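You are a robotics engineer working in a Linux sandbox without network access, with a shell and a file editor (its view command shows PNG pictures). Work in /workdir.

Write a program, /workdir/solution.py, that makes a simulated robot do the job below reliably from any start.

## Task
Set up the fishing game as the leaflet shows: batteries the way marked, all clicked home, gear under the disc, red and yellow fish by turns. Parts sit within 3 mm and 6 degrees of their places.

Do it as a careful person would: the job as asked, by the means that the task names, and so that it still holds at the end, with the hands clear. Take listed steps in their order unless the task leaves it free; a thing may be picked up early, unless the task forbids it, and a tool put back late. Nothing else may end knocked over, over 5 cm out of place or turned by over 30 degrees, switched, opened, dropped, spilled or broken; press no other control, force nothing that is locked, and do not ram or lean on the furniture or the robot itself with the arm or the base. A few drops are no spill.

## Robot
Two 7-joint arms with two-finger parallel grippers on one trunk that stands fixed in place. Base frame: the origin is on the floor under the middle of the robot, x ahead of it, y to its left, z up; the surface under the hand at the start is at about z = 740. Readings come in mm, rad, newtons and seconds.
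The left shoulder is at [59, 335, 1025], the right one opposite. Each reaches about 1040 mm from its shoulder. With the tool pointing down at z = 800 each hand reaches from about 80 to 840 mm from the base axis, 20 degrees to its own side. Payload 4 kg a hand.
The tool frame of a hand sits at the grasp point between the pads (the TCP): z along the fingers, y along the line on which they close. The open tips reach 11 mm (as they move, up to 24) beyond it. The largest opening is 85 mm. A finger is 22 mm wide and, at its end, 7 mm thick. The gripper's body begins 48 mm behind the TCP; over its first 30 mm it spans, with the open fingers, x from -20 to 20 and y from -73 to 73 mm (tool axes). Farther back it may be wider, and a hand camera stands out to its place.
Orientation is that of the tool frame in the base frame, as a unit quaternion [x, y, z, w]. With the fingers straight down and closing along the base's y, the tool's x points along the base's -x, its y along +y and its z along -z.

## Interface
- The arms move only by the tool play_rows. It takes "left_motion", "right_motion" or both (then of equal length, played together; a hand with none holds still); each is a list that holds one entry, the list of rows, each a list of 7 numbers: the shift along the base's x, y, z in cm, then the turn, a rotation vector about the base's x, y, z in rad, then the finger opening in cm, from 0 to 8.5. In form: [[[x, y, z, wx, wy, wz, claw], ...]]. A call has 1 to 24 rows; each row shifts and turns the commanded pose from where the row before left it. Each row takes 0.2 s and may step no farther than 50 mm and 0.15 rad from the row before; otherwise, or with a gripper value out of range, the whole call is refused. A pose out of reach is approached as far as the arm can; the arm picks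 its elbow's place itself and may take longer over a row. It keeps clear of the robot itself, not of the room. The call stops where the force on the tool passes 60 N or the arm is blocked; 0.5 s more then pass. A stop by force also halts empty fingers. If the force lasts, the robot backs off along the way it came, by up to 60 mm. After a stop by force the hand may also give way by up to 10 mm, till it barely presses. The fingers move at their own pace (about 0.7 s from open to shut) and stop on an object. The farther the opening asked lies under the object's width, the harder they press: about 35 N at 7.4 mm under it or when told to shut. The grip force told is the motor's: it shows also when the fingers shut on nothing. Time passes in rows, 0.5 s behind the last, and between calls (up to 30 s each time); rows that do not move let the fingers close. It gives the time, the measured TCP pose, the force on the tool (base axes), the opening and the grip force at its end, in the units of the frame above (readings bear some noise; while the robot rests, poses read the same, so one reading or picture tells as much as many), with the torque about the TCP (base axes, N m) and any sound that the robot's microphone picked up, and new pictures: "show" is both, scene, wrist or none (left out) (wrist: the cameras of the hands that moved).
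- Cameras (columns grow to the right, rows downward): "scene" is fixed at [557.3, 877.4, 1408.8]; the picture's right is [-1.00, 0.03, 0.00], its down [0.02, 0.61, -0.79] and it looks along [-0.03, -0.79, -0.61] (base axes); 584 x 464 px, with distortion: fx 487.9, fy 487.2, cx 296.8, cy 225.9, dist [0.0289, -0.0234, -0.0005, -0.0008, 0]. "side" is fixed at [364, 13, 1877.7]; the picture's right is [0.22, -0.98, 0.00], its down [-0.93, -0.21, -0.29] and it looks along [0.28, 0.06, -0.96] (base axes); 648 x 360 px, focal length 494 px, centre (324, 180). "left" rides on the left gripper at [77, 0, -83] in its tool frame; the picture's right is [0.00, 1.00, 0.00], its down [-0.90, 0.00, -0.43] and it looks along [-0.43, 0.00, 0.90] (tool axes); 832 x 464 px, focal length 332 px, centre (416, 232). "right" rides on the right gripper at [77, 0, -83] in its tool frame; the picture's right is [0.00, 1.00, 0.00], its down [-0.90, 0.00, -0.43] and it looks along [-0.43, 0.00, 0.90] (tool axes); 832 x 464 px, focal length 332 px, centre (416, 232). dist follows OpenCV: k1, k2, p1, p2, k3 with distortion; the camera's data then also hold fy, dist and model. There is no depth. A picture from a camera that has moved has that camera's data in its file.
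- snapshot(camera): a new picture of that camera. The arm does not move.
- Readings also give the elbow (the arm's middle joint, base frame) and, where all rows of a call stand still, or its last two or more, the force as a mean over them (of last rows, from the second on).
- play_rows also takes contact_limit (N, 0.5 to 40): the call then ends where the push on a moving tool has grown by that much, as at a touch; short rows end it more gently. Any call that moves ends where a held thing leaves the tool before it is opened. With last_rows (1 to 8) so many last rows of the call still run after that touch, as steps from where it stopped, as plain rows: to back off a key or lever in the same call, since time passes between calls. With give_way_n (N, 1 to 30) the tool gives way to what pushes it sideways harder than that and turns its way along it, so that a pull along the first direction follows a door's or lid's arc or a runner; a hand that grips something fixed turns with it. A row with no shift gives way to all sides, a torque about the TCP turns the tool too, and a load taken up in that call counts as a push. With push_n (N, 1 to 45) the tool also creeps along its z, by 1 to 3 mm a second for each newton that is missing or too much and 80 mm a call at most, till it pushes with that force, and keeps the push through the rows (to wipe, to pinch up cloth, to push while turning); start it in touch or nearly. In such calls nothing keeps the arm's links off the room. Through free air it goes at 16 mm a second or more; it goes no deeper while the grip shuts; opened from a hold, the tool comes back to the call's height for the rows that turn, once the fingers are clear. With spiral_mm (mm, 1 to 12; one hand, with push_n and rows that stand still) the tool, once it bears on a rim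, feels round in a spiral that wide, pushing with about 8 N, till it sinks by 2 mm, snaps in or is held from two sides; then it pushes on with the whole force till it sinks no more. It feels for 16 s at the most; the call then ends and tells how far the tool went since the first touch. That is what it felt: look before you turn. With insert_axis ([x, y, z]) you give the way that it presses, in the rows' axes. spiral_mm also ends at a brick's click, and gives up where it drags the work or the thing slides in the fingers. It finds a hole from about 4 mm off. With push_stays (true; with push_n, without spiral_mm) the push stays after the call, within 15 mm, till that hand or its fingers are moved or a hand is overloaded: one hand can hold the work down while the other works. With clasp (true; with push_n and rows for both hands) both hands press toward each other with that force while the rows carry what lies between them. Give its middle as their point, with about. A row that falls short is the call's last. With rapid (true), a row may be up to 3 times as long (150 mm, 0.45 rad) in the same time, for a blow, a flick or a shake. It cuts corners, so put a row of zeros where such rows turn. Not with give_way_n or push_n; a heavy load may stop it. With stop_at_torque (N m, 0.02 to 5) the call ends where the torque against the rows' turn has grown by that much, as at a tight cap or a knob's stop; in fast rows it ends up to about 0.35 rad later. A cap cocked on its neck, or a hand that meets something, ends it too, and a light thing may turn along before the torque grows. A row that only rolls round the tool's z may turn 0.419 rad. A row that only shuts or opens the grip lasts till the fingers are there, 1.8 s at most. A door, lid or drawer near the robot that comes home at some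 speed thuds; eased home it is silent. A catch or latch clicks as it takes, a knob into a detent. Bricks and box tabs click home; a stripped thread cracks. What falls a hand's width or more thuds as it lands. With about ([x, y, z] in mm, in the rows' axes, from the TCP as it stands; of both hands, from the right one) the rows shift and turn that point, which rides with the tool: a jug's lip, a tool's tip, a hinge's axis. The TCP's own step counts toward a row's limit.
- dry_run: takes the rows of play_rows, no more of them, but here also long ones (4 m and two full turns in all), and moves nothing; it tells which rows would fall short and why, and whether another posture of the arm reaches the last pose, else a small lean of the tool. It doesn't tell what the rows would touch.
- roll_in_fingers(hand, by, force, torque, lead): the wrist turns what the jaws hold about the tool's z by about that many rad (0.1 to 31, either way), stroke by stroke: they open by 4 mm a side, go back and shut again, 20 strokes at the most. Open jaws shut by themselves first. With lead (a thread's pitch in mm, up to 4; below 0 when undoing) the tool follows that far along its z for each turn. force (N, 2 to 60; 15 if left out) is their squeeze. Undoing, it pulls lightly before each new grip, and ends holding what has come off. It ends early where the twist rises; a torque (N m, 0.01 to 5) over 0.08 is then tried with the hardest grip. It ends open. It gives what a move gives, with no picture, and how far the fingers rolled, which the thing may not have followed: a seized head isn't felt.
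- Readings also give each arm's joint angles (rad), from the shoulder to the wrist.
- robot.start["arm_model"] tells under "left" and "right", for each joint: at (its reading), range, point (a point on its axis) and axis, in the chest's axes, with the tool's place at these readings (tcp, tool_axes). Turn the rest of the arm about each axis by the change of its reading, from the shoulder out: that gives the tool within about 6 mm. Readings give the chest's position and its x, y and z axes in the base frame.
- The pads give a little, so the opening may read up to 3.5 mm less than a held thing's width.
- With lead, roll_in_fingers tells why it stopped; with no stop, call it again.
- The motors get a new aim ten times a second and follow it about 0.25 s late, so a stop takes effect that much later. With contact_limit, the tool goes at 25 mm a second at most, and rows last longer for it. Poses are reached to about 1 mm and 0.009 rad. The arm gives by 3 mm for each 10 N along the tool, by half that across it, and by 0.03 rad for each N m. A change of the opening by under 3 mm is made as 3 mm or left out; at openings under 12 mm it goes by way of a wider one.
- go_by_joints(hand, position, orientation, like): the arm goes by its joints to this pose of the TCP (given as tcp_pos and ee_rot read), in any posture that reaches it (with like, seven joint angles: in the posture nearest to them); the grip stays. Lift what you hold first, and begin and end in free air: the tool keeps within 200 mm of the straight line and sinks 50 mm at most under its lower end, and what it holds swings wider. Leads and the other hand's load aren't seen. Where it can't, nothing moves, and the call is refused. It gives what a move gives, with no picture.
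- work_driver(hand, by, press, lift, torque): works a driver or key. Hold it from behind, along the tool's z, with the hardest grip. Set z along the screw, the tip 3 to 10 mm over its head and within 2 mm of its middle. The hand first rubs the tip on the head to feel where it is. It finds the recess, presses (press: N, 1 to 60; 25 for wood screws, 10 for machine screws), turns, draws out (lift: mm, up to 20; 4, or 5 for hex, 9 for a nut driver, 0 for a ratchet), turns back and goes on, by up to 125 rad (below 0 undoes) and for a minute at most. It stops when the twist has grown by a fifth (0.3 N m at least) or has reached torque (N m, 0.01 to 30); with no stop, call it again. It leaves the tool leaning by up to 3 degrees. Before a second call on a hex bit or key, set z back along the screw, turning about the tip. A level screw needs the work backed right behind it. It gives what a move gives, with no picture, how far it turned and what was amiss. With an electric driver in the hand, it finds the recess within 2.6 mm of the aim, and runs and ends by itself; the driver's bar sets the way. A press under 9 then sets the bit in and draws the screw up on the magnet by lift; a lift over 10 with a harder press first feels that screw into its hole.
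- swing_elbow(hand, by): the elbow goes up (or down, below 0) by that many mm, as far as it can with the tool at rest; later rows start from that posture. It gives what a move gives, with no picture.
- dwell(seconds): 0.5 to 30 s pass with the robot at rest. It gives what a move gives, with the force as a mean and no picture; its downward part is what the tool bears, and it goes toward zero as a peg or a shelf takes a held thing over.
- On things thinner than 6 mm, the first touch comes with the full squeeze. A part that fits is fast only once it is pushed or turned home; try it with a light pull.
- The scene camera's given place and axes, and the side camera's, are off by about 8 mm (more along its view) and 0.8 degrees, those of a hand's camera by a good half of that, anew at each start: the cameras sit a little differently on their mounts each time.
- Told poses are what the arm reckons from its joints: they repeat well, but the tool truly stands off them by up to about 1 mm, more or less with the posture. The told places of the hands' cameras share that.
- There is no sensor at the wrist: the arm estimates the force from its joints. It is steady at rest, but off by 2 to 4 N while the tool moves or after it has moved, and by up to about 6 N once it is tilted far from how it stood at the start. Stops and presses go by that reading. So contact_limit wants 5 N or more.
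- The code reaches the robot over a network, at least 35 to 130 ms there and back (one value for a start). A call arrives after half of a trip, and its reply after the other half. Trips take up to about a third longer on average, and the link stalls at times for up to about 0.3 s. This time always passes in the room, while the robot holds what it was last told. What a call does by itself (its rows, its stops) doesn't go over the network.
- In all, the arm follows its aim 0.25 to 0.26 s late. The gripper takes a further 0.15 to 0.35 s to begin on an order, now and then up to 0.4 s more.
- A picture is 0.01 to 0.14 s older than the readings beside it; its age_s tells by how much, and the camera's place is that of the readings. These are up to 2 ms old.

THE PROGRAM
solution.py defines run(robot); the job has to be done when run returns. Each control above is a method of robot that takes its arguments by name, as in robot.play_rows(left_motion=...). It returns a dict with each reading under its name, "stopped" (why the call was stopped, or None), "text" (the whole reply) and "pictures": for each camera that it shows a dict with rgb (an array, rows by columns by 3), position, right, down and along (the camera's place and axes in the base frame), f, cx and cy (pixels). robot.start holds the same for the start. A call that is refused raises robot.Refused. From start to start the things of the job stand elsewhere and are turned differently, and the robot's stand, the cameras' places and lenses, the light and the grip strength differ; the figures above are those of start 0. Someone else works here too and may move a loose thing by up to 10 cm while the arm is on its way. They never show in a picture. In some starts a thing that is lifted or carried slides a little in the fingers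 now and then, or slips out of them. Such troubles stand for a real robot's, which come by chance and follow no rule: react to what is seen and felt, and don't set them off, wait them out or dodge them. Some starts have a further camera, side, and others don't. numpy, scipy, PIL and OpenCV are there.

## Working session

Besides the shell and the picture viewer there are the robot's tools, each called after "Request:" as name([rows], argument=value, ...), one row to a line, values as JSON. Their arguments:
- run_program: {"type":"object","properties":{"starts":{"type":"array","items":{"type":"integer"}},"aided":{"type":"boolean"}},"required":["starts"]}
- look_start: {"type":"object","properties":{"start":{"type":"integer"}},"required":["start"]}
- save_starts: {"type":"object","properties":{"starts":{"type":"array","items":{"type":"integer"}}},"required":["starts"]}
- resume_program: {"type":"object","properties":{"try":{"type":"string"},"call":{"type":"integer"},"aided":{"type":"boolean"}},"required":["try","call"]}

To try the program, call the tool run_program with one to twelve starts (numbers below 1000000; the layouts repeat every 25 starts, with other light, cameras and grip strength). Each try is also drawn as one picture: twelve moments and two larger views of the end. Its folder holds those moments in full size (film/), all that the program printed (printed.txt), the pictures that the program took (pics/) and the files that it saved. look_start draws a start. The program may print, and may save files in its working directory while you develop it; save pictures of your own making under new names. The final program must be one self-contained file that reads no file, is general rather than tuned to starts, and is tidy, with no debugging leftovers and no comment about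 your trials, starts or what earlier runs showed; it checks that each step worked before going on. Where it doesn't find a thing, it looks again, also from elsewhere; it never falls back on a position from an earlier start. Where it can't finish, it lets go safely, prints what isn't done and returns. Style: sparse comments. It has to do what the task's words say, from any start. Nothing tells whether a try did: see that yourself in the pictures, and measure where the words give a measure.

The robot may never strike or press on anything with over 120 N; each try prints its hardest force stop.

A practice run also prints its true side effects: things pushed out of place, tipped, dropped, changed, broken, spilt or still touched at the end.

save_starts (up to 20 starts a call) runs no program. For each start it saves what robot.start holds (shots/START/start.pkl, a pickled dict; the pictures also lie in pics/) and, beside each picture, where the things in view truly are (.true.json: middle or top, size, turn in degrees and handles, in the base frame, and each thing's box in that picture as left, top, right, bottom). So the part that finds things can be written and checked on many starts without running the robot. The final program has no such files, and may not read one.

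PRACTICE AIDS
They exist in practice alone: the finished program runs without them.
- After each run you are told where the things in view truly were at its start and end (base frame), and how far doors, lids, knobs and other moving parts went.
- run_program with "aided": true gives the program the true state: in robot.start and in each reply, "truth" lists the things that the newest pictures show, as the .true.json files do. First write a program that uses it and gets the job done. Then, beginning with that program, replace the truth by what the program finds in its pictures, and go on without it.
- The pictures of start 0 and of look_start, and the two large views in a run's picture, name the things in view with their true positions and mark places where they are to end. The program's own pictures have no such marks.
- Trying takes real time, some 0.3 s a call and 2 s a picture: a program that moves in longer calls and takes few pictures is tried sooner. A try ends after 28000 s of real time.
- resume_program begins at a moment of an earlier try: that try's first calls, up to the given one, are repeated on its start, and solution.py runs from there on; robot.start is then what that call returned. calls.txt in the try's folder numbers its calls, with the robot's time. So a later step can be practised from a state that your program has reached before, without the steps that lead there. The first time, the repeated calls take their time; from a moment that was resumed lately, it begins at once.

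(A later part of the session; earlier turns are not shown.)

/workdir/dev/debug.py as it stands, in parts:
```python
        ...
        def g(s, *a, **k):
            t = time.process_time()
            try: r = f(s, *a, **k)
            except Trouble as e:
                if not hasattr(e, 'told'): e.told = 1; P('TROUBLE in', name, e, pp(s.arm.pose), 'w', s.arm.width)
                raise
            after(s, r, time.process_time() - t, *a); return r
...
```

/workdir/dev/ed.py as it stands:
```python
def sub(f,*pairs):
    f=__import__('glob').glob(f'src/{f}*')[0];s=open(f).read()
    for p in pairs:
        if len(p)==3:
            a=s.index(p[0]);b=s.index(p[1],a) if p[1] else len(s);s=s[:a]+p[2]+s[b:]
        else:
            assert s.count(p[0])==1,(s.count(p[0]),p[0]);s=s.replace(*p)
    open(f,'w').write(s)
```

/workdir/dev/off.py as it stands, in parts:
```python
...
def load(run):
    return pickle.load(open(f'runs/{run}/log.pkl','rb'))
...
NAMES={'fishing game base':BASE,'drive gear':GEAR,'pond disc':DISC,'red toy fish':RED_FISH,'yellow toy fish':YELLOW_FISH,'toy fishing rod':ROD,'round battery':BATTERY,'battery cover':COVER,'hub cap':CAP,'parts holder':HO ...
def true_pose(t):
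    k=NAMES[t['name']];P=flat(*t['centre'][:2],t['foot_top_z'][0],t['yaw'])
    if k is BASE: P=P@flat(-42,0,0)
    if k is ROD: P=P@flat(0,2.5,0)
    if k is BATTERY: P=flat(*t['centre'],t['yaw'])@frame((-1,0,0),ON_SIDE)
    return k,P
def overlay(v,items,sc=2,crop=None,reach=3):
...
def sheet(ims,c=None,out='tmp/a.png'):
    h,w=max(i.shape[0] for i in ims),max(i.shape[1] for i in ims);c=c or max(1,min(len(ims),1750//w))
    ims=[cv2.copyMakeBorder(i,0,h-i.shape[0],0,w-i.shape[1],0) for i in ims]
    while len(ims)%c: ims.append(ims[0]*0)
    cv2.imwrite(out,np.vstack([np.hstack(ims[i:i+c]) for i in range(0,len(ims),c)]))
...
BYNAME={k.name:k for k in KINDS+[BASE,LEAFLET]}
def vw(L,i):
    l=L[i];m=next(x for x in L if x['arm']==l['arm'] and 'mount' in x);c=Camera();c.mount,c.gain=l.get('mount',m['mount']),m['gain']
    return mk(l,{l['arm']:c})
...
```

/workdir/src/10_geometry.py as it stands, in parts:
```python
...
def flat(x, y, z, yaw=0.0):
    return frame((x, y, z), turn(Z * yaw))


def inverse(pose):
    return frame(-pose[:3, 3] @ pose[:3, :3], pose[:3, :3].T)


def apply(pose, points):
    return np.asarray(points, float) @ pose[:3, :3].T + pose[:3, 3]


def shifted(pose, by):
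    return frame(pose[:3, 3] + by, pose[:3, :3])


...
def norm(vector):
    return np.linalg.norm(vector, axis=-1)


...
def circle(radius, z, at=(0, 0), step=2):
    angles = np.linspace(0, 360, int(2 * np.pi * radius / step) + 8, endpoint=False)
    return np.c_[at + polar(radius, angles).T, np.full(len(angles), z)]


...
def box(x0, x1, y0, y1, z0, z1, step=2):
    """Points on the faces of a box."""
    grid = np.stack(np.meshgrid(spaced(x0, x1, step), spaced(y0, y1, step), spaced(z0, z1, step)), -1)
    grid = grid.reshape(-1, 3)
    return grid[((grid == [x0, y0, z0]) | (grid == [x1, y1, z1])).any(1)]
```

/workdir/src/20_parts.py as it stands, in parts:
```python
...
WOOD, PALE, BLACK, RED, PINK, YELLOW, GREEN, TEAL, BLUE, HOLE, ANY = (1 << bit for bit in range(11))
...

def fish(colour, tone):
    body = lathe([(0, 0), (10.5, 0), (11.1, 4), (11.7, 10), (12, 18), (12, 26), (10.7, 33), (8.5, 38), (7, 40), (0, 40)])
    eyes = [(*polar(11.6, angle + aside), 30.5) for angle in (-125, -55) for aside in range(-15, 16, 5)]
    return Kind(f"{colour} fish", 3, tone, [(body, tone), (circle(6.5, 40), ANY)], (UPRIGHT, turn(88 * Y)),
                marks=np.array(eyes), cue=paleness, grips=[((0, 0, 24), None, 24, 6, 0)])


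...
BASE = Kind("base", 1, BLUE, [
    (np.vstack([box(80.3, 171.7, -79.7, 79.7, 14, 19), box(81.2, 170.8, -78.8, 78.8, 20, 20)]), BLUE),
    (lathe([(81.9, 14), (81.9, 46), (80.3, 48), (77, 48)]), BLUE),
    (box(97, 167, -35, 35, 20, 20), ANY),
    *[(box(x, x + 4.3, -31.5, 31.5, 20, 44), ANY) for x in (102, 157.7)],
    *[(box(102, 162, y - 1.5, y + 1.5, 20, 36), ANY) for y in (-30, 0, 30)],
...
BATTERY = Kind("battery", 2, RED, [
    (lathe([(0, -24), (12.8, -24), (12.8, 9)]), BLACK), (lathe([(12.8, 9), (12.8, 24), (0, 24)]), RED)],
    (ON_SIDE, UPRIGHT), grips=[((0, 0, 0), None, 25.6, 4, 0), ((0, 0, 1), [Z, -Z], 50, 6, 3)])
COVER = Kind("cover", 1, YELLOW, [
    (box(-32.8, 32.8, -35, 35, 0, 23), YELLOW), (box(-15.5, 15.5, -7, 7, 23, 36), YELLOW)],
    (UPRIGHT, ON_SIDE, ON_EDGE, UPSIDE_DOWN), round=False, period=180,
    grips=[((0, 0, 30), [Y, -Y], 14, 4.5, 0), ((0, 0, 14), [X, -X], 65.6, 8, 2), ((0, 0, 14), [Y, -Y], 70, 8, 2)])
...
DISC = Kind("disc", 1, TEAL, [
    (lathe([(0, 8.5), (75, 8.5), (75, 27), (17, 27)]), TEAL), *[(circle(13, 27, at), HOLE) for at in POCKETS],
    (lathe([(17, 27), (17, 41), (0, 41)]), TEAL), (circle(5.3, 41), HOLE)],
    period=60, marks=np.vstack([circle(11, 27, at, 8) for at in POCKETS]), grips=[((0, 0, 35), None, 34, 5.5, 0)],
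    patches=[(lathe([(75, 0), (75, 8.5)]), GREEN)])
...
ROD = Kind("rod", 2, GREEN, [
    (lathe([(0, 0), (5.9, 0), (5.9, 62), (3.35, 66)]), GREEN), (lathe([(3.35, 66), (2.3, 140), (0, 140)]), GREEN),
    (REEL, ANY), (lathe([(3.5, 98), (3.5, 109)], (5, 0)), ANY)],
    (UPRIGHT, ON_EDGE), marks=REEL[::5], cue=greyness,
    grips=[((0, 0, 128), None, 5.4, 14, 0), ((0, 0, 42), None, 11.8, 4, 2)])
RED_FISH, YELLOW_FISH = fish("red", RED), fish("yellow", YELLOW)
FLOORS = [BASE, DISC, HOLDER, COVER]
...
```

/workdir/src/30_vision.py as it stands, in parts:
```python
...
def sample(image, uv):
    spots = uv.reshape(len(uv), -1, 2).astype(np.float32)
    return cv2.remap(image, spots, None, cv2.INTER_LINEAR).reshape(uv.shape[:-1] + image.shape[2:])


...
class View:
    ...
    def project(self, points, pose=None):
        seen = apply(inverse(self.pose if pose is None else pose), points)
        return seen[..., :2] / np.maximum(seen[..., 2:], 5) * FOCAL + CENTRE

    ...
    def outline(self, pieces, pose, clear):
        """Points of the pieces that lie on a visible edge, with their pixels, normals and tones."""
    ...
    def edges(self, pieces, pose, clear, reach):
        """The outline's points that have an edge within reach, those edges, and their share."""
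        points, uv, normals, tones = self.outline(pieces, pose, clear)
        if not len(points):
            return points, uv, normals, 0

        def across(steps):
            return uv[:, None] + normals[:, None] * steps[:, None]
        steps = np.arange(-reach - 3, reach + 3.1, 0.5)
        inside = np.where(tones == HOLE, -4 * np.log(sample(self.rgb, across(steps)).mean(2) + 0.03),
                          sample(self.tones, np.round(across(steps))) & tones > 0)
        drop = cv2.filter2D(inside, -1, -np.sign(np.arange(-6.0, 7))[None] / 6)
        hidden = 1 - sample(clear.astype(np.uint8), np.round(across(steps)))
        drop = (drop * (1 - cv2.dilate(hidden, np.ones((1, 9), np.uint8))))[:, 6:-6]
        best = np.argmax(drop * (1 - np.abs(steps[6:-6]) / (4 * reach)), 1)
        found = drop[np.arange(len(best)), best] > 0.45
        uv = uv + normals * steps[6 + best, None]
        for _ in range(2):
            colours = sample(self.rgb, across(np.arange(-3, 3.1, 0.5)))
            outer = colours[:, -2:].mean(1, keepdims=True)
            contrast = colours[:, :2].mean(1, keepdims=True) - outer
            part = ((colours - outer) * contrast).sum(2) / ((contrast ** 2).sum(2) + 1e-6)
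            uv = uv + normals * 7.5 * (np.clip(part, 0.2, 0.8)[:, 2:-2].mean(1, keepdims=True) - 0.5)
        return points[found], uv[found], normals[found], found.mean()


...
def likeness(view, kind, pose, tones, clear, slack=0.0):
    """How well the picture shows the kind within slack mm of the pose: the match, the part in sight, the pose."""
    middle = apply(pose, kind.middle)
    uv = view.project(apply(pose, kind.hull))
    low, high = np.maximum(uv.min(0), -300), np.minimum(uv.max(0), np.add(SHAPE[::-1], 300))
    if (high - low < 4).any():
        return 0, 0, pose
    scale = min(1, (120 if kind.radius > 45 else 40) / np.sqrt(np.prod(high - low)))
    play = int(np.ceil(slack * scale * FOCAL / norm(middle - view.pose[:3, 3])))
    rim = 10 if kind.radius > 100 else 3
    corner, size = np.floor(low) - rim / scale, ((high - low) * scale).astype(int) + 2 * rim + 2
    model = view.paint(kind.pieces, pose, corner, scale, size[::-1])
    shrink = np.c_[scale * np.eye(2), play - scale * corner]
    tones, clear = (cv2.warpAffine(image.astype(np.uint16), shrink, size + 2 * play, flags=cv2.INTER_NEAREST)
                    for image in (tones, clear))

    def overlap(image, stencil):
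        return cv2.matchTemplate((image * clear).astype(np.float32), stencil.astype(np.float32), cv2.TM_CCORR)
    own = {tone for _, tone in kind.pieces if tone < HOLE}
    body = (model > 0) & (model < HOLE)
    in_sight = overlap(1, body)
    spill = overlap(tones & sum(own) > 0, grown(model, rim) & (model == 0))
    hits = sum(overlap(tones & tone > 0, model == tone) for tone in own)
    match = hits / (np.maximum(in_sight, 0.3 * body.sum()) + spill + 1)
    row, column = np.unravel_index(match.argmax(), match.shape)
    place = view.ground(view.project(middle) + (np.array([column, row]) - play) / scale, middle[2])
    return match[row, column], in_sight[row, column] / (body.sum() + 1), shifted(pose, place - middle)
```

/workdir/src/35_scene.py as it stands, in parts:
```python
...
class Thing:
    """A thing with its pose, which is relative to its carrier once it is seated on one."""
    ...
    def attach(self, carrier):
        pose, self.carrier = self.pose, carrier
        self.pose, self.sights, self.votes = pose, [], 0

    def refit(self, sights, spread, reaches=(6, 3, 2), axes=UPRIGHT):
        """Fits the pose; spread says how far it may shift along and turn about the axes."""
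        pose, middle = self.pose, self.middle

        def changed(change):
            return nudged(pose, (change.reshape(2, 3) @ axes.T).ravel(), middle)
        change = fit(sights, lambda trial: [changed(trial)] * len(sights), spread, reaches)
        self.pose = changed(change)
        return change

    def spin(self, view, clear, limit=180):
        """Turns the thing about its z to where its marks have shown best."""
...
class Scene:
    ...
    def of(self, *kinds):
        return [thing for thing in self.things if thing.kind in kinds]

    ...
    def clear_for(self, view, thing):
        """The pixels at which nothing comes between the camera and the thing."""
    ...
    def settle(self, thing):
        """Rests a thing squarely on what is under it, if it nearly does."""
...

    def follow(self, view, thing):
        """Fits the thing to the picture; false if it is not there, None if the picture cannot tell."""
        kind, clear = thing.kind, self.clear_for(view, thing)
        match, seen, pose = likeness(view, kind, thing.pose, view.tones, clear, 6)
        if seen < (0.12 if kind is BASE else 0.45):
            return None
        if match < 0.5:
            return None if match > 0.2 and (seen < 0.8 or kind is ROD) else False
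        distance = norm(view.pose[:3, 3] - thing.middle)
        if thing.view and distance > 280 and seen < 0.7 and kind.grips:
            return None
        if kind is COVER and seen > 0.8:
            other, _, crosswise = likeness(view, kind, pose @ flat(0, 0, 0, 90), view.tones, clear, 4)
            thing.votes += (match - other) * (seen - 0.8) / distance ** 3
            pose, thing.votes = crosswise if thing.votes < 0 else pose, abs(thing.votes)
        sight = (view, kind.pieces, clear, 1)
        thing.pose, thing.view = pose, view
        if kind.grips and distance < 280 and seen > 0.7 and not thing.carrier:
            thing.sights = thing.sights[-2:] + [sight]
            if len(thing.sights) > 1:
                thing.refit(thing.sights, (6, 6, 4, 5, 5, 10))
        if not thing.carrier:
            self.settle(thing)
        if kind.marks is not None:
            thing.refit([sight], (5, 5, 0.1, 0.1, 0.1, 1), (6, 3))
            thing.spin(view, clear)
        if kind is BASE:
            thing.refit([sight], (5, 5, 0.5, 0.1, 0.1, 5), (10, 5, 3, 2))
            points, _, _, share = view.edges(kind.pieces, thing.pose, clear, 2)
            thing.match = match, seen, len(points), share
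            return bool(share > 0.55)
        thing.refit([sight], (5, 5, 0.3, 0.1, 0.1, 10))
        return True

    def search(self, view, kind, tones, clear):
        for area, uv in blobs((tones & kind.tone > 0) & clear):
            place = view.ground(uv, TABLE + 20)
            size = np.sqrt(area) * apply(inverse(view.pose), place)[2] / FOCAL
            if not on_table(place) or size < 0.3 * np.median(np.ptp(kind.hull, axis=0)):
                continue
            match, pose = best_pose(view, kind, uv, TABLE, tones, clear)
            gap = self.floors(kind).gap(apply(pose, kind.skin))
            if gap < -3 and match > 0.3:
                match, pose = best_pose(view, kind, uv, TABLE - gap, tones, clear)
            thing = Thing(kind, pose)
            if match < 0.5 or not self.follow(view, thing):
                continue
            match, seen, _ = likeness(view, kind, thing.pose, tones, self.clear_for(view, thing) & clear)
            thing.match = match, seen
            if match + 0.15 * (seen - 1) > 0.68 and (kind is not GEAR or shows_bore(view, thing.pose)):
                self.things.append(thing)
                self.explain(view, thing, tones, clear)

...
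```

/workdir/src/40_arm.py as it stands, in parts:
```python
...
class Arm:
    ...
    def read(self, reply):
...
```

View /workdir/tmp/a.png

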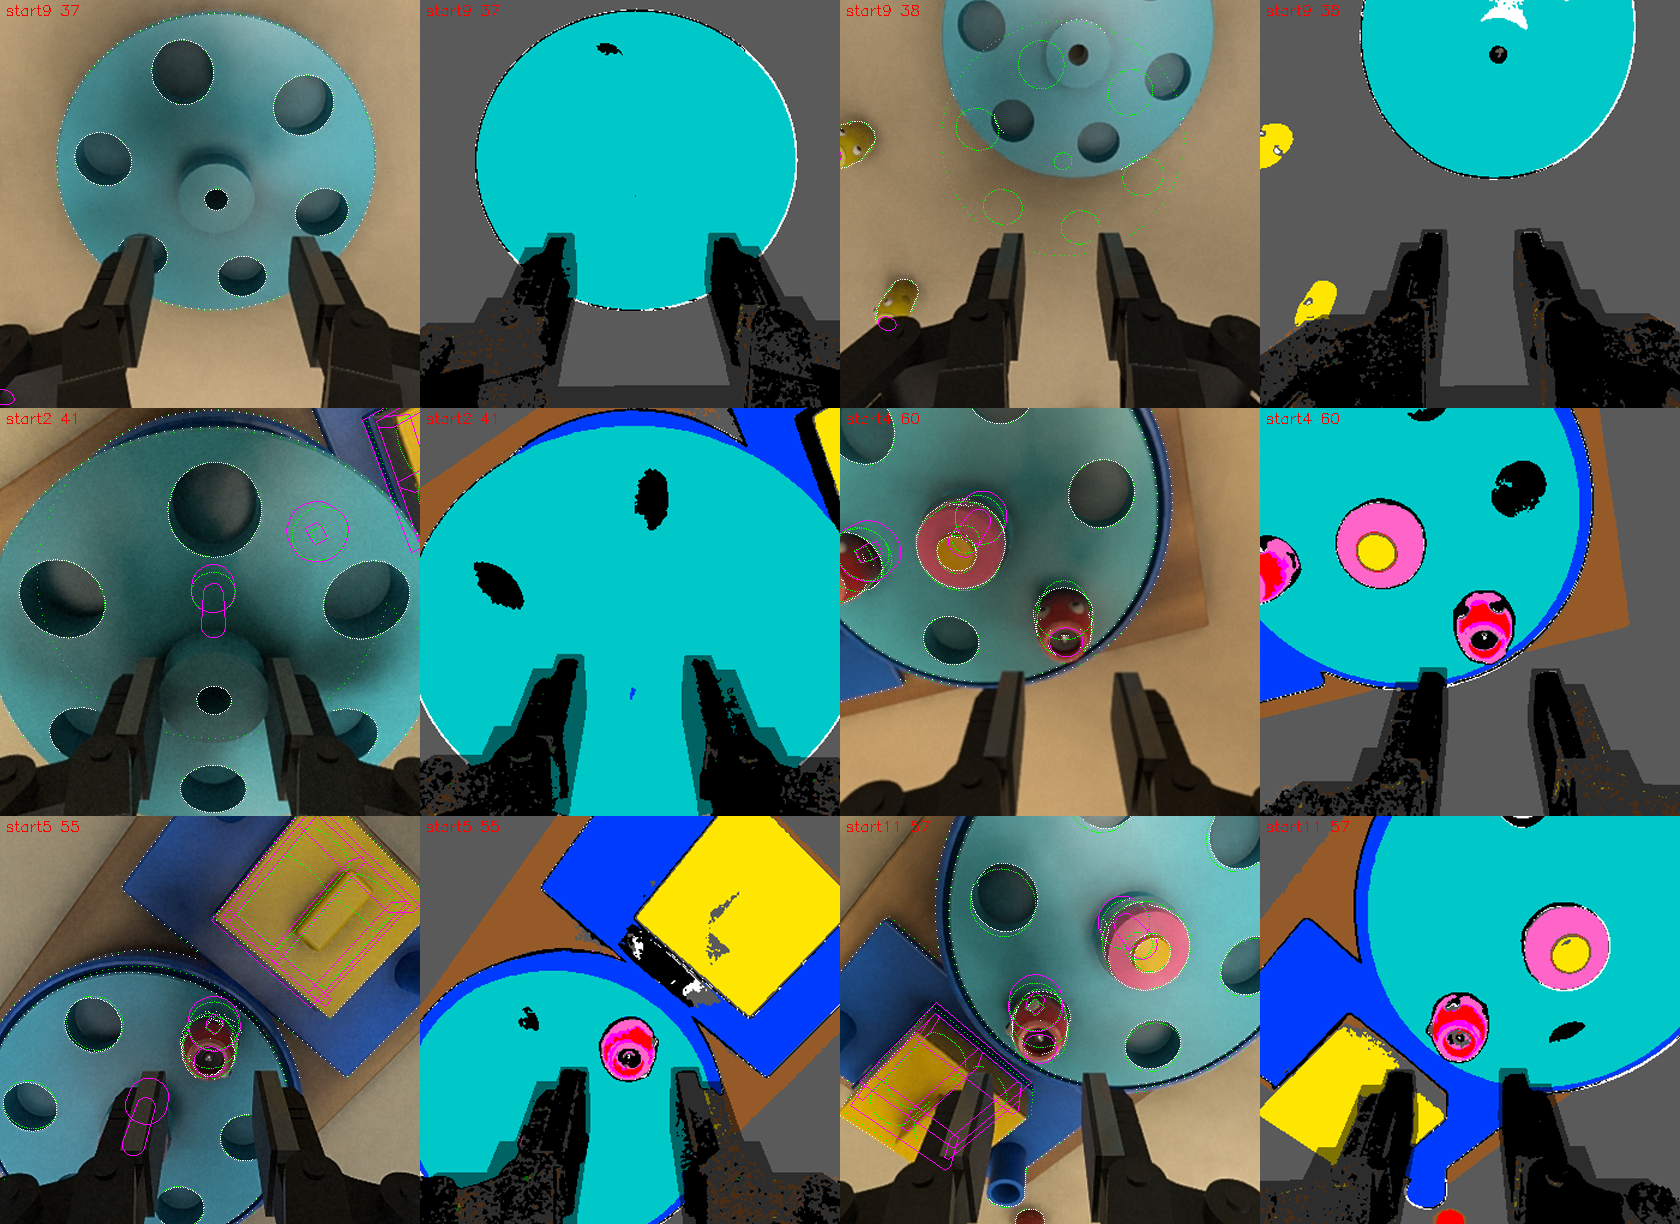

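```bash
cd /workdir && cat > dev/acc.py <<'E'
# accuracy of follow() in near views against truth, along tool x / y
exec(open('dev/off.py').read())
from collections import defaultdict
R=defaultdict(list);rng=np.random.default_rng(0);bad=[]
for run in sorted(g[5:] for a in sys.argv[1:] for g in glob.glob(f'runs/{a}')):
    L=load(run)
    for i,l in enumerate(L[:int(__import__('os').environ.get('N',200))]):
        if i<10 or 'things' not in l: continue
        v=vw(L,i);S=Scene();S.things=[Thing(BYNAME[n],P) for n,P in l['things']]
        if not S.of(BASE): continue
        S.base=S.of(BASE)[0];B=S.base.pose
        for th in S.things:
            k=th.kind;p=apply(inverse(v.tool),th.middle)
            c=[t for t in l['truth'] if NAMES.get(t['name']) is k and norm(t['centre']-th.middle)<8]
            if not c or (c[0]['tilt']>3 and k is not BATTERY): continue
            if k is BASE:
                if norm(p[:2])>120 or p[2]>150: continue
            elif norm(p[:2])>20 or p[2]>150: continue
            T=true_pose(c[0])[1];T=shifted(T,(c[0]['centre'][2]-apply(T,k.middle)[2])*Z*0)
            mode='held' if k.grips and p[2]<(45 if k is not ROD else 85) else 'seat' if T[2,3]>756 else 'table'
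            if k is BASE: mode='disc' if any(t.kind is DISC and t.pose[2,3]>775 for t in S.things) else 'table'
            if mode=='held' and min(abs(l['w']-g[2]) for g in k.grips)>2.5: continue
            keep=th.pose
            if mode=='table' and k is not BATTERY and k is not ROD: T[2,3]=740
            else: T[2,3]=keep[2,3]
            th.pose=shifted(T,np.r_[rng.normal(0,1.5,2),0])
            if mode in('held','seat'): th.attach(Thing(BASE,np.eye(4)))
            f=S.follow(v,th);d=(th.middle-apply(T,k.middle))@v.tool[:3,:3]
            if f is not None: R[k.name,mode].append((*d[:2],f))
            else: R[k.name,mode].append((np.nan,np.nan,np.nan))
            if f is False or f and norm(d[:2])>3: bad.append(f"{run}:{i} {k.name} {mode} {f} {d[:2].round(1)}")
            th.carrier=None;th.pose=keep
for k,r in sorted(R.items()):
    r=np.array(r,float);g=r[r[:,2]==1,:2]
    if len(g): print(k,len(r),'none',np.isnan(r[:,2]).sum(),'false',(r[:,2]==0).sum(),'mean',g.mean(0),'sd',g.std(0),'max',abs(g).max(0))
print(*bad[:25],sep='\n')
E
cat > tmp/e.py <<'E'
exec(open('dev/ed.py').read())
sub('20',("def fish(colour, tone):","def fish(colour, tone, sheen):"),("[(body, tone), (circle","[(body, tone | sheen), (circle"),('fish("red", RED), fish("yellow", YELLOW)','fish("red", RED, PINK), fish("yellow", YELLOW, 0)'),
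("(0, 24)]), RED)]","(0, 24)]), RED | PINK)]"))
sub('35',("    def follow(self, view, thing):","    def search(self",'''    def follow(self, view, thing):
        """Fits the thing to the picture; false if it is not there, None if the picture cannot tell."""
        kind, clear = thing.kind, self.clear_for(view, thing)
        sight = (view, kind.pieces, clear, 1)
        if kind is BASE:
            return self.follow_base(view, sight)
        match, seen, pose = likeness(view, kind, thing.pose, view.tones, clear, 12)
        if seen < 0.45:
            return None
        if match < (0.8 if kind is DISC else 0.5):
            return None if match > 0.2 and (seen < 0.8 or kind is ROD) and kind is not DISC else False
        distance = norm(view.pose[:3, 3] - thing.middle)
        if thing.view and distance > 280 and seen < 0.7 and kind.grips:
            return None
        if likeness(view, kind, thing.pose, view.tones, clear)[0] > match - 0.02:
            pose = thing.pose
        if kind is COVER and seen > 0.8:
            other, _, crosswise = likeness(view, kind, pose @ flat(0, 0, 0, 90), view.tones, clear, 4)
            thing.votes += (match - other) * (seen - 0.8) / distance ** 3
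            pose, thing.votes = crosswise if thing.votes < 0 else pose, abs(thing.votes)
        thing.pose, thing.view = pose, view
        if kind.grips and distance < 280 and seen > 0.7 and not thing.carrier:
            thing.sights = thing.sights[-2:] + [sight]
            if len(thing.sights) > 1:
                thing.refit(thing.sights, (6, 6, 4, 5, 5, 10))
            if min(old.edges(pieces, thing.pose, free, 2)[3] for old, pieces, free, _ in thing.sights) < 0.4:
                thing.pose, thing.sights = pose, [sight]
        if not thing.carrier:
            self.settle(thing)
        if kind.marks is not None:
            thing.refit([sight], (5, 5, 0.1, 0.1, 0.1, 1), (6, 3))
            thing.spin(view, clear)
        thing.refit([sight], (5, 5, 0.3, 0.1, 0.1, 10))
        return True

    def follow_base(self, view, sight):
        base, clear = self.base, sight[2]
        if len(view.outline(BASE.pieces, base.pose, clear)[0]) < 50:
            return None
        base.refit([sight], (3, 3, 0.5, 0.1, 0.1, 2), (10, 5, 3, 2))
        base.view = view
        points, _, _, share = view.edges(BASE.pieces, base.pose, clear, 2)
        base.match = len(points), share
        return bool(share > 0.55)

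'''))
E
python3 tmp/e.py; time N=62 python3 dev/acc.py '010*' 009_start8
```

```text
('base', 'disc') 37 none 2 false 0 mean [-0.19 -0.09] sd [0.51 0.53] max [1.7  1.46]
('base', 'table') 189 none 0 false 0 mean [-0.24 -0.1 ] sd [0.55 0.43] max [1.55 1.54]
('battery', 'held') 42 none 0 false 0 mean [-0.08  0.08] sd [0.74 0.48] max [2.36 1.06]
('battery', 'seat') 131 none 88 false 16 mean [0.29 0.21] sd [0.89 0.51] max [1.72 1.15]
('battery', 'table') 15 none 0 false 0 mean [-0.34  0.1 ] sd [0.73 0.46] max [1.7  1.09]
('cover', 'held') 28 none 0 false 0 mean [0.08 0.05] sd [0.51 0.41] max [0.97 1.06]
('cover', 'seat') 29 none 0 false 0 mean [-3.54 -0.01] sd [2.13 0.47] max [6.89 0.92]
('cover', 'table') 9 none 0 false 0 mean [-0.36  0.19] sd [0.47 0.33] max [0.83 0.81]
('disc', 'held') 52 none 0 false 0 mean [-0.27 -0.18] sd [0.55 0.45] max [1.63 1.57]
('disc', 'seat') 22 none 0 false 0 mean [-0.07 -0.14] sd [0.37 0.63] max [0.88 1.23]
('disc', 'table') 11 none 0 false 0 mean [-0.18 -0.18] sd [0.6  0.45] max [1.6  1.17]
('gear', 'held') 21 none 2 false 2 mean [ 0.01 -0.08] sd [1.78 0.46] max [6.79 0.93]
('gear', 'seat') 32 none 26 false 0 mean [ 0.09 -0.08] sd [0.58 0.47] max [0.98 0.69]
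('gear', 'table') 6 none 0 false 0 mean [-0.29 -0.04] sd [0.53 0.32] max [0.82 0.59]
('hub cap', 'held') 9 none 0 false 0 mean [-0.19  0.15] sd [0.44 0.43] max [1.04 0.86]
('hub cap', 'seat') 12 none 0 false 0 mean [-0.13 -0.04] sd [0.6  0.54] max [1.02 1.03]
('hub cap', 'table') 5 none 0 false 0 mean [0.15 0.09] sd [0.46 0.48] max [0.88 0.79]
('red fish', 'held') 25 none 0 false 0 mean [-1.4  -0.06] sd [1.41 0.8 ] max [3.21 1.68]
('red fish', 'seat') 5 none 0 false 0 mean [-2.15 -0.12] sd [0.24 0.57] max [2.39 0.81]
('red fish', 'table') 8 none 0 false 0 mean [-1.17 -0.24] sd [0.79 0.25] max [2.46 0.53]
009_start8:27 cover seat True [-5.5 -0.1]
009_start8:28 battery seat False [ 0.1 -1. ]
009_start8:28 battery seat False [1.5 0.9]
009_start8:29 cover seat True [-4.8 -0.2]
009_start8:31 cover seat True [-5.6  0.8]
009_start8:33 cover seat True [-5.   0.6]
009_start8:35 cover seat True [-5.1  0.4]
009_start8:36 battery seat False [-2.1 -0.4]
009_start8:36 battery seat False [-0.8  1.6]
009_start8:37 cover seat True [-4.5  0.4]
009_start8:40 battery seat False [-0.   2.2]
009_start8:40 battery seat False [0.5 0.2]
009_start8:41 cover seat True [-4.5 -0.3]
009_start8:43 cover seat True [-4.5 -0.4]
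009_start8:44 battery seat False [-0.7 -0.8]
009_start8:44 battery seat False [-0.8 -2.1]
009_start8:45 cover seat True [-4.7 -0.4]
009_start8:47 cover seat True [-4.7 -0.1]
009_start8:48 battery seat False [-0.3 -0.8]
009_start8:48 battery seat False [-0.   0.8]
009_start8:49 cover seat True [-4.6 -0.6]
009_start8:51 cover seat True [-5.3  0.7]
009_start8:52 battery seat False [1.3 0.7]
009_start8:52 battery seat False [ 2.6 -0.3]
009_start8:53 cover seat True [-5.3  0.5]
real	0m31.285s
user	0m58.727s
sys	0m0.632s
```

```bash
cd /workdir && cp -r src tmp/src_a && cat > tmp/e.py <<'E'
exec(open('dev/ed.py').read())
sub('30',("        steps = np.arange(-reach - 3","        return points[found], uv[found]",'''        steps = np.arange(-reach - 3, reach + 3.1, 0.5)
        shades = np.log(sample(self.rgb, across(steps)) + 0.06)
        own = np.where(tones == HOLE, -4 * shades.mean(2), sample(self.tones, np.round(across(steps))) & tones > 0)
        drop = np.clip(cv2.filter2D(own, -1, -np.sign(np.arange(-6.0, 7))[None] / 6), -1, 1)
        sharp = norm(cv2.filter2D(shades, -1, np.array([[-1, -2, -2, 0, 2, 2, 1]]) / 5))
        hidden = cv2.dilate(1 - sample(clear.astype(np.uint8), np.round(across(steps))), np.ones((1, 9), np.uint8))
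        peaks = (sharp == cv2.dilate(sharp, np.ones((1, 7), np.uint8))) & (hidden == 0)
        scores = (peaks * np.minimum(sharp / 0.15, 1) * (0.4 + 0.6 * drop))[:, 6:-6]
        rows, best = np.arange(len(uv)), np.argmax(scores * (1 - np.abs(steps[6:-6]) / (4 * reach)), 1)
        found = scores[rows, best] > 0.25
        before, at, after = (sharp[rows, best + k] for k in (5, 6, 7))
        uv = uv + normals * (steps[6 + best] + (after - before) / (8 * at - 4 * (after + before) + 1e-6))[:, None]
'''))
sub('20',("(box(-32.8, 32.8, -35, 35, 0, 23), YELLOW),","(box(-32.8, 32.8, -35, 35, 0, 23), YELLOW | WOOD), (box(-32.8, 32.8, -35, 35, 21, 23), YELLOW),\n   "))
sub('30',("spill = overlap(tones & sum(own) > 0,","spill = overlap(tones & int(np.bitwise_or.reduce([*own])) > 0,"))
E
python3 tmp/e.py; sed -i 's/if f is False or f and norm/if f is False and (k,mode)!=(BATTERY,"seat") or f and norm/; s/bad\[:25\]/bad[:12]/' dev/acc.py; time N=62 python3 dev/acc.py '010*' 009_start8
```

```text
('base', 'disc') 37 none 2 false 0 mean [-0.26 -0.09] sd [0.5  0.57] max [1.77 1.61]
('base', 'table') 189 none 0 false 0 mean [-0.28 -0.11] sd [0.55 0.44] max [1.7  1.67]
('battery', 'held') 42 none 0 false 0 mean [-0.08  0.05] sd [0.74 0.5 ] max [2.46 1.15]
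('battery', 'seat') 131 none 88 false 16 mean [0.23 0.24] sd [0.85 0.53] max [1.65 1.21]
('battery', 'table') 15 none 0 false 0 mean [-0.33  0.16] sd [0.77 0.5 ] max [1.75 1.13]
('cover', 'held') 28 none 0 false 0 mean [0.05 0.06] sd [0.65 0.43] max [1.44 1.26]
('cover', 'seat') 29 none 0 false 0 mean [-1.7 -0. ] sd [2.38 0.47] max [6.81 0.93]
('cover', 'table') 9 none 0 false 0 mean [-0.21  0.28] sd [0.54 0.4 ] max [0.89 0.97]
('disc', 'held') 52 none 0 false 0 mean [-0.3  -0.18] sd [0.55 0.45] max [1.66 1.58]
('disc', 'seat') 22 none 0 false 0 mean [-0.07 -0.13] sd [0.36 0.63] max [0.86 1.25]
('disc', 'table') 11 none 0 false 0 mean [-0.17 -0.18] sd [0.58 0.45] max [1.54 1.17]
('gear', 'held') 21 none 2 false 2 mean [-0.01 -0.14] sd [1.83 0.85] max [6.97 2.3 ]
('gear', 'seat') 32 none 26 false 0 mean [0.16 0.07] sd [0.57 0.4 ] max [0.85 0.66]
('gear', 'table') 6 none 0 false 0 mean [-0.28 -0.04] sd [0.5  0.31] max [0.87 0.53]
('hub cap', 'held') 9 none 0 false 0 mean [-0.15  0.14] sd [0.45 0.42] max [1.03 0.86]
('hub cap', 'seat') 12 none 0 false 0 mean [-0.03  0.  ] sd [0.62 0.54] max [1.16 1.04]
('hub cap', 'table') 5 none 0 false 0 mean [0.1  0.03] sd [0.45 0.56] max [0.84 0.79]
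('red fish', 'held') 25 none 0 false 0 mean [-1.53 -0.15] sd [1.36 0.66] max [3.58 1.68]
('red fish', 'seat') 5 none 0 false 0 mean [-2.13 -0.04] sd [0.72 0.63] max [2.99 1.03]
('red fish', 'table') 8 none 0 false 0 mean [-1.41 -0.25] sd [0.81 0.28] max [2.65 0.51]
009_start8:33 cover seat True [-3.9  0.6]
009_start8:35 cover seat True [-4.   0.4]
009_start8:37 cover seat True [-3.4  0.4]
009_start8:39 cover seat True [-4.1 -0.6]
009_start8:43 cover seat True [-3.6 -0.4]
009_start8:47 cover seat True [-4.1 -0.1]
009_start8:49 cover seat True [-3.9 -0.5]
009_start8:51 cover seat True [-4.1  0.7]
009_start8:53 cover seat True [-4.2  0.5]
009_start8:55 cover seat True [-3.9 -0.2]
009_start8:59 cover seat True [-4.  -0.2]
010_start11:39 gear held False [-2.3  1.6]
real	0m32.218s
user	1m0.256s
sys	0m0.537s
```

```bash
cd /workdir && python3 - <<'E'
s=open('dev/acc.py').read()
s=s.replace("            th.carrier=None;th.pose=keep","""            if f is not None and eval(__import__('os').environ.get('SHOW','0')):
                im=overlay(v,[(k.pieces,th.pose,S.clear_for(v,th))],2.4 if k is not COVER else 1.6,[*v.project(th.middle),*[140 if k is not COVER else 210]*2]);cv2.putText(im,f"{run[9:]}:{i} {d[:2].round(1)}",(5,15),0,.5,(255,255,255),1);IMS.append(im)
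            th.carrier=None;th.pose=keep""").replace("bad=[]","bad=[];IMS=[]")+"\nif IMS: sheet(IMS[::(len(IMS)+19)//20])\n"
open('dev/acc.py','w').write(s)
E
SHOW="k is RED_FISH and d[0]<-1.2 or k in (COVER,GEAR) and norm(d[:2])>2" N=62 python3 dev/acc.py '010*' >/dev/null
```

```text
(no output)
```

View /workdir/tmp/a.png

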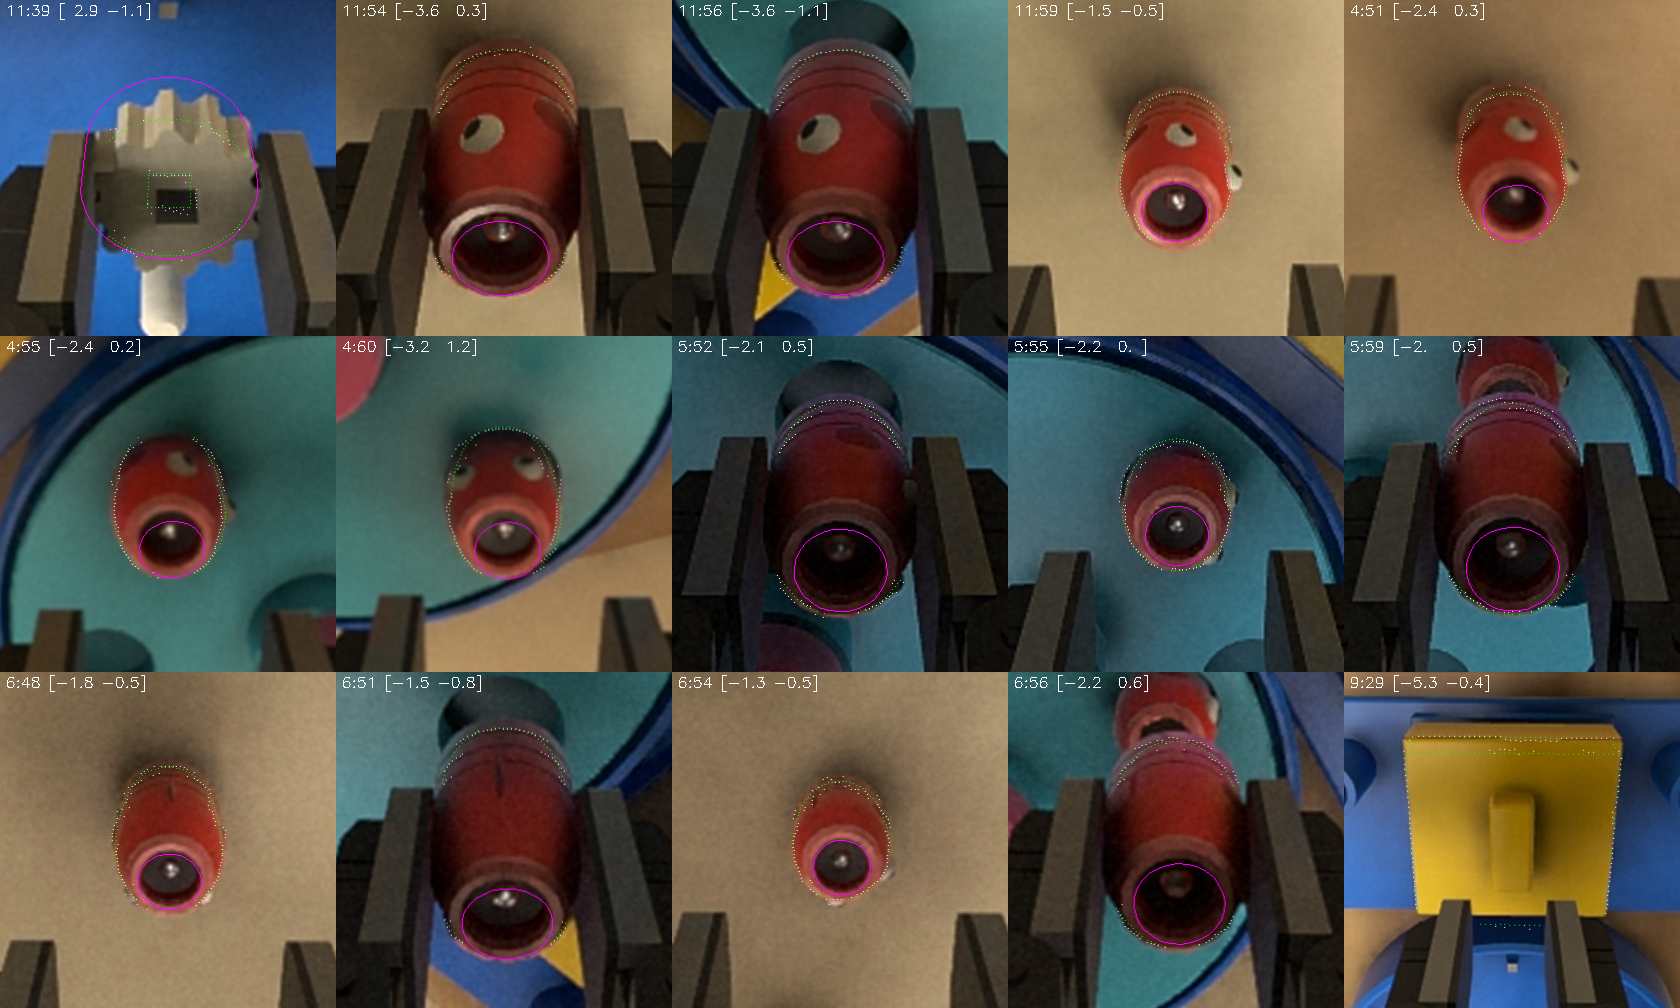

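```bash
cd /workdir && cat > tmp/e.py <<'E'
exec(open('dev/ed.py').read())
sub('30',("        rows, best = np.arange(len(uv))","        found = scores","""        rows, shifts = np.arange(len(uv)), np.mgrid[-reach:reach + 1, -reach:reach + 1].reshape(2, -1)
        moves = normals @ shifts[:, norm(shifts.T) <= reach]
        support = cv2.GaussianBlur(scores, (9, 1), 1.6)[rows[:, None], np.round(2 * (moves + reach)).astype(int)]
        agreed = moves[:, np.argmax(support.sum(0) * (1 - abs(moves).max(0) / (5 * reach))), None]
        best = np.argmax(scores ** 2 / (1 + ((steps[6:-6] - agreed) / (0.2 * reach + 0.5)) ** 2), 1)
"""))
sub('20',("(circle(6.5, 40), ANY)","(circle(6.3, 39.7), HOLE)"))
sub('35',("reaches=(6, 3, 2), axes","reaches=(12, 4, 2), axes"),("(5, 5, 0.1, 0.1, 0.1, 1), (6, 3))","(5, 5, 0.1, 0.1, 0.1, 1), (12, 4))"))
E
python3 tmp/e.py; SHOW="k is RED_FISH and i%2 or k in (COVER,GEAR,BATTERY) and norm(d[:2])>2 and f" N=62 python3 dev/acc.py '010*' 009_start8
```

```text
('base', 'disc') 37 none 2 false 0 mean [-0.26 -0.09] sd [0.5  0.57] max [1.78 1.61]
('base', 'table') 189 none 0 false 0 mean [-0.28 -0.11] sd [0.55 0.44] max [1.69 1.66]
('battery', 'held') 42 none 0 false 0 mean [-0.1   0.08] sd [0.77 0.5 ] max [2.46 1.15]
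('battery', 'seat') 131 none 88 false 16 mean [0.24 0.19] sd [0.85 0.55] max [1.65 1.22]
('battery', 'table') 15 none 0 false 0 mean [-0.34  0.15] sd [0.77 0.5 ] max [1.76 1.13]
('cover', 'held') 28 none 0 false 0 mean [0.19 0.06] sd [0.54 0.44] max [1.07 1.28]
('cover', 'seat') 29 none 0 false 0 mean [-1.62 -0.  ] sd [2.32 0.47] max [6.81 0.92]
('cover', 'table') 9 none 0 false 0 mean [-0.22  0.29] sd [0.52 0.41] max [0.89 0.98]
('disc', 'held') 52 none 0 false 0 mean [-0.3  -0.18] sd [0.55 0.45] max [1.65 1.58]
('disc', 'seat') 22 none 0 false 0 mean [-0.07 -0.13] sd [0.36 0.63] max [0.86 1.25]
('disc', 'table') 11 none 0 false 0 mean [-0.17 -0.18] sd [0.58 0.45] max [1.54 1.17]
('gear', 'held') 21 none 2 false 2 mean [ 0.   -0.13] sd [2.   0.45] max [7.7  0.93]
('gear', 'seat') 32 none 26 false 0 mean [0.17 0.05] sd [0.55 0.4 ] max [0.83 0.67]
('gear', 'table') 6 none 0 false 0 mean [-0.31 -0.02] sd [0.52 0.3 ] max [0.87 0.52]
('hub cap', 'held') 9 none 0 false 0 mean [-0.15  0.15] sd [0.44 0.42] max [1.   0.81]
('hub cap', 'seat') 12 none 0 false 0 mean [-0.03  0.  ] sd [0.62 0.55] max [1.18 1.04]
('hub cap', 'table') 5 none 0 false 0 mean [0.11 0.03] sd [0.46 0.56] max [0.86 0.78]
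('red fish', 'held') 25 none 0 false 0 mean [-0.99 -0.16] sd [0.82 0.58] max [2.66 1.34]
('red fish', 'seat') 5 none 0 false 0 mean [-0.65 -0.16] sd [0.38 0.5 ] max [1.24 0.92]
('red fish', 'table') 8 none 0 false 0 mean [-0.92 -0.2 ] sd [0.63 0.27] max [2.13 0.56]
009_start8:33 cover seat True [-3.9  0.6]
009_start8:35 cover seat True [-3.9  0.4]
009_start8:37 cover seat True [-3.4  0.4]
009_start8:39 cover seat True [-4.3 -0.6]
009_start8:43 cover seat True [-3.5 -0.4]
009_start8:45 cover seat True [-3.2 -0.4]
009_start8:47 cover seat True [-4.  -0.1]
009_start8:49 cover seat True [-3.9 -0.5]
009_start8:51 cover seat True [-4.1  0.7]
009_start8:53 cover seat True [-4.1  0.5]
009_start8:55 cover seat True [-3.9 -0.2]
009_start8:59 cover seat True [-4.  -0.2]
```

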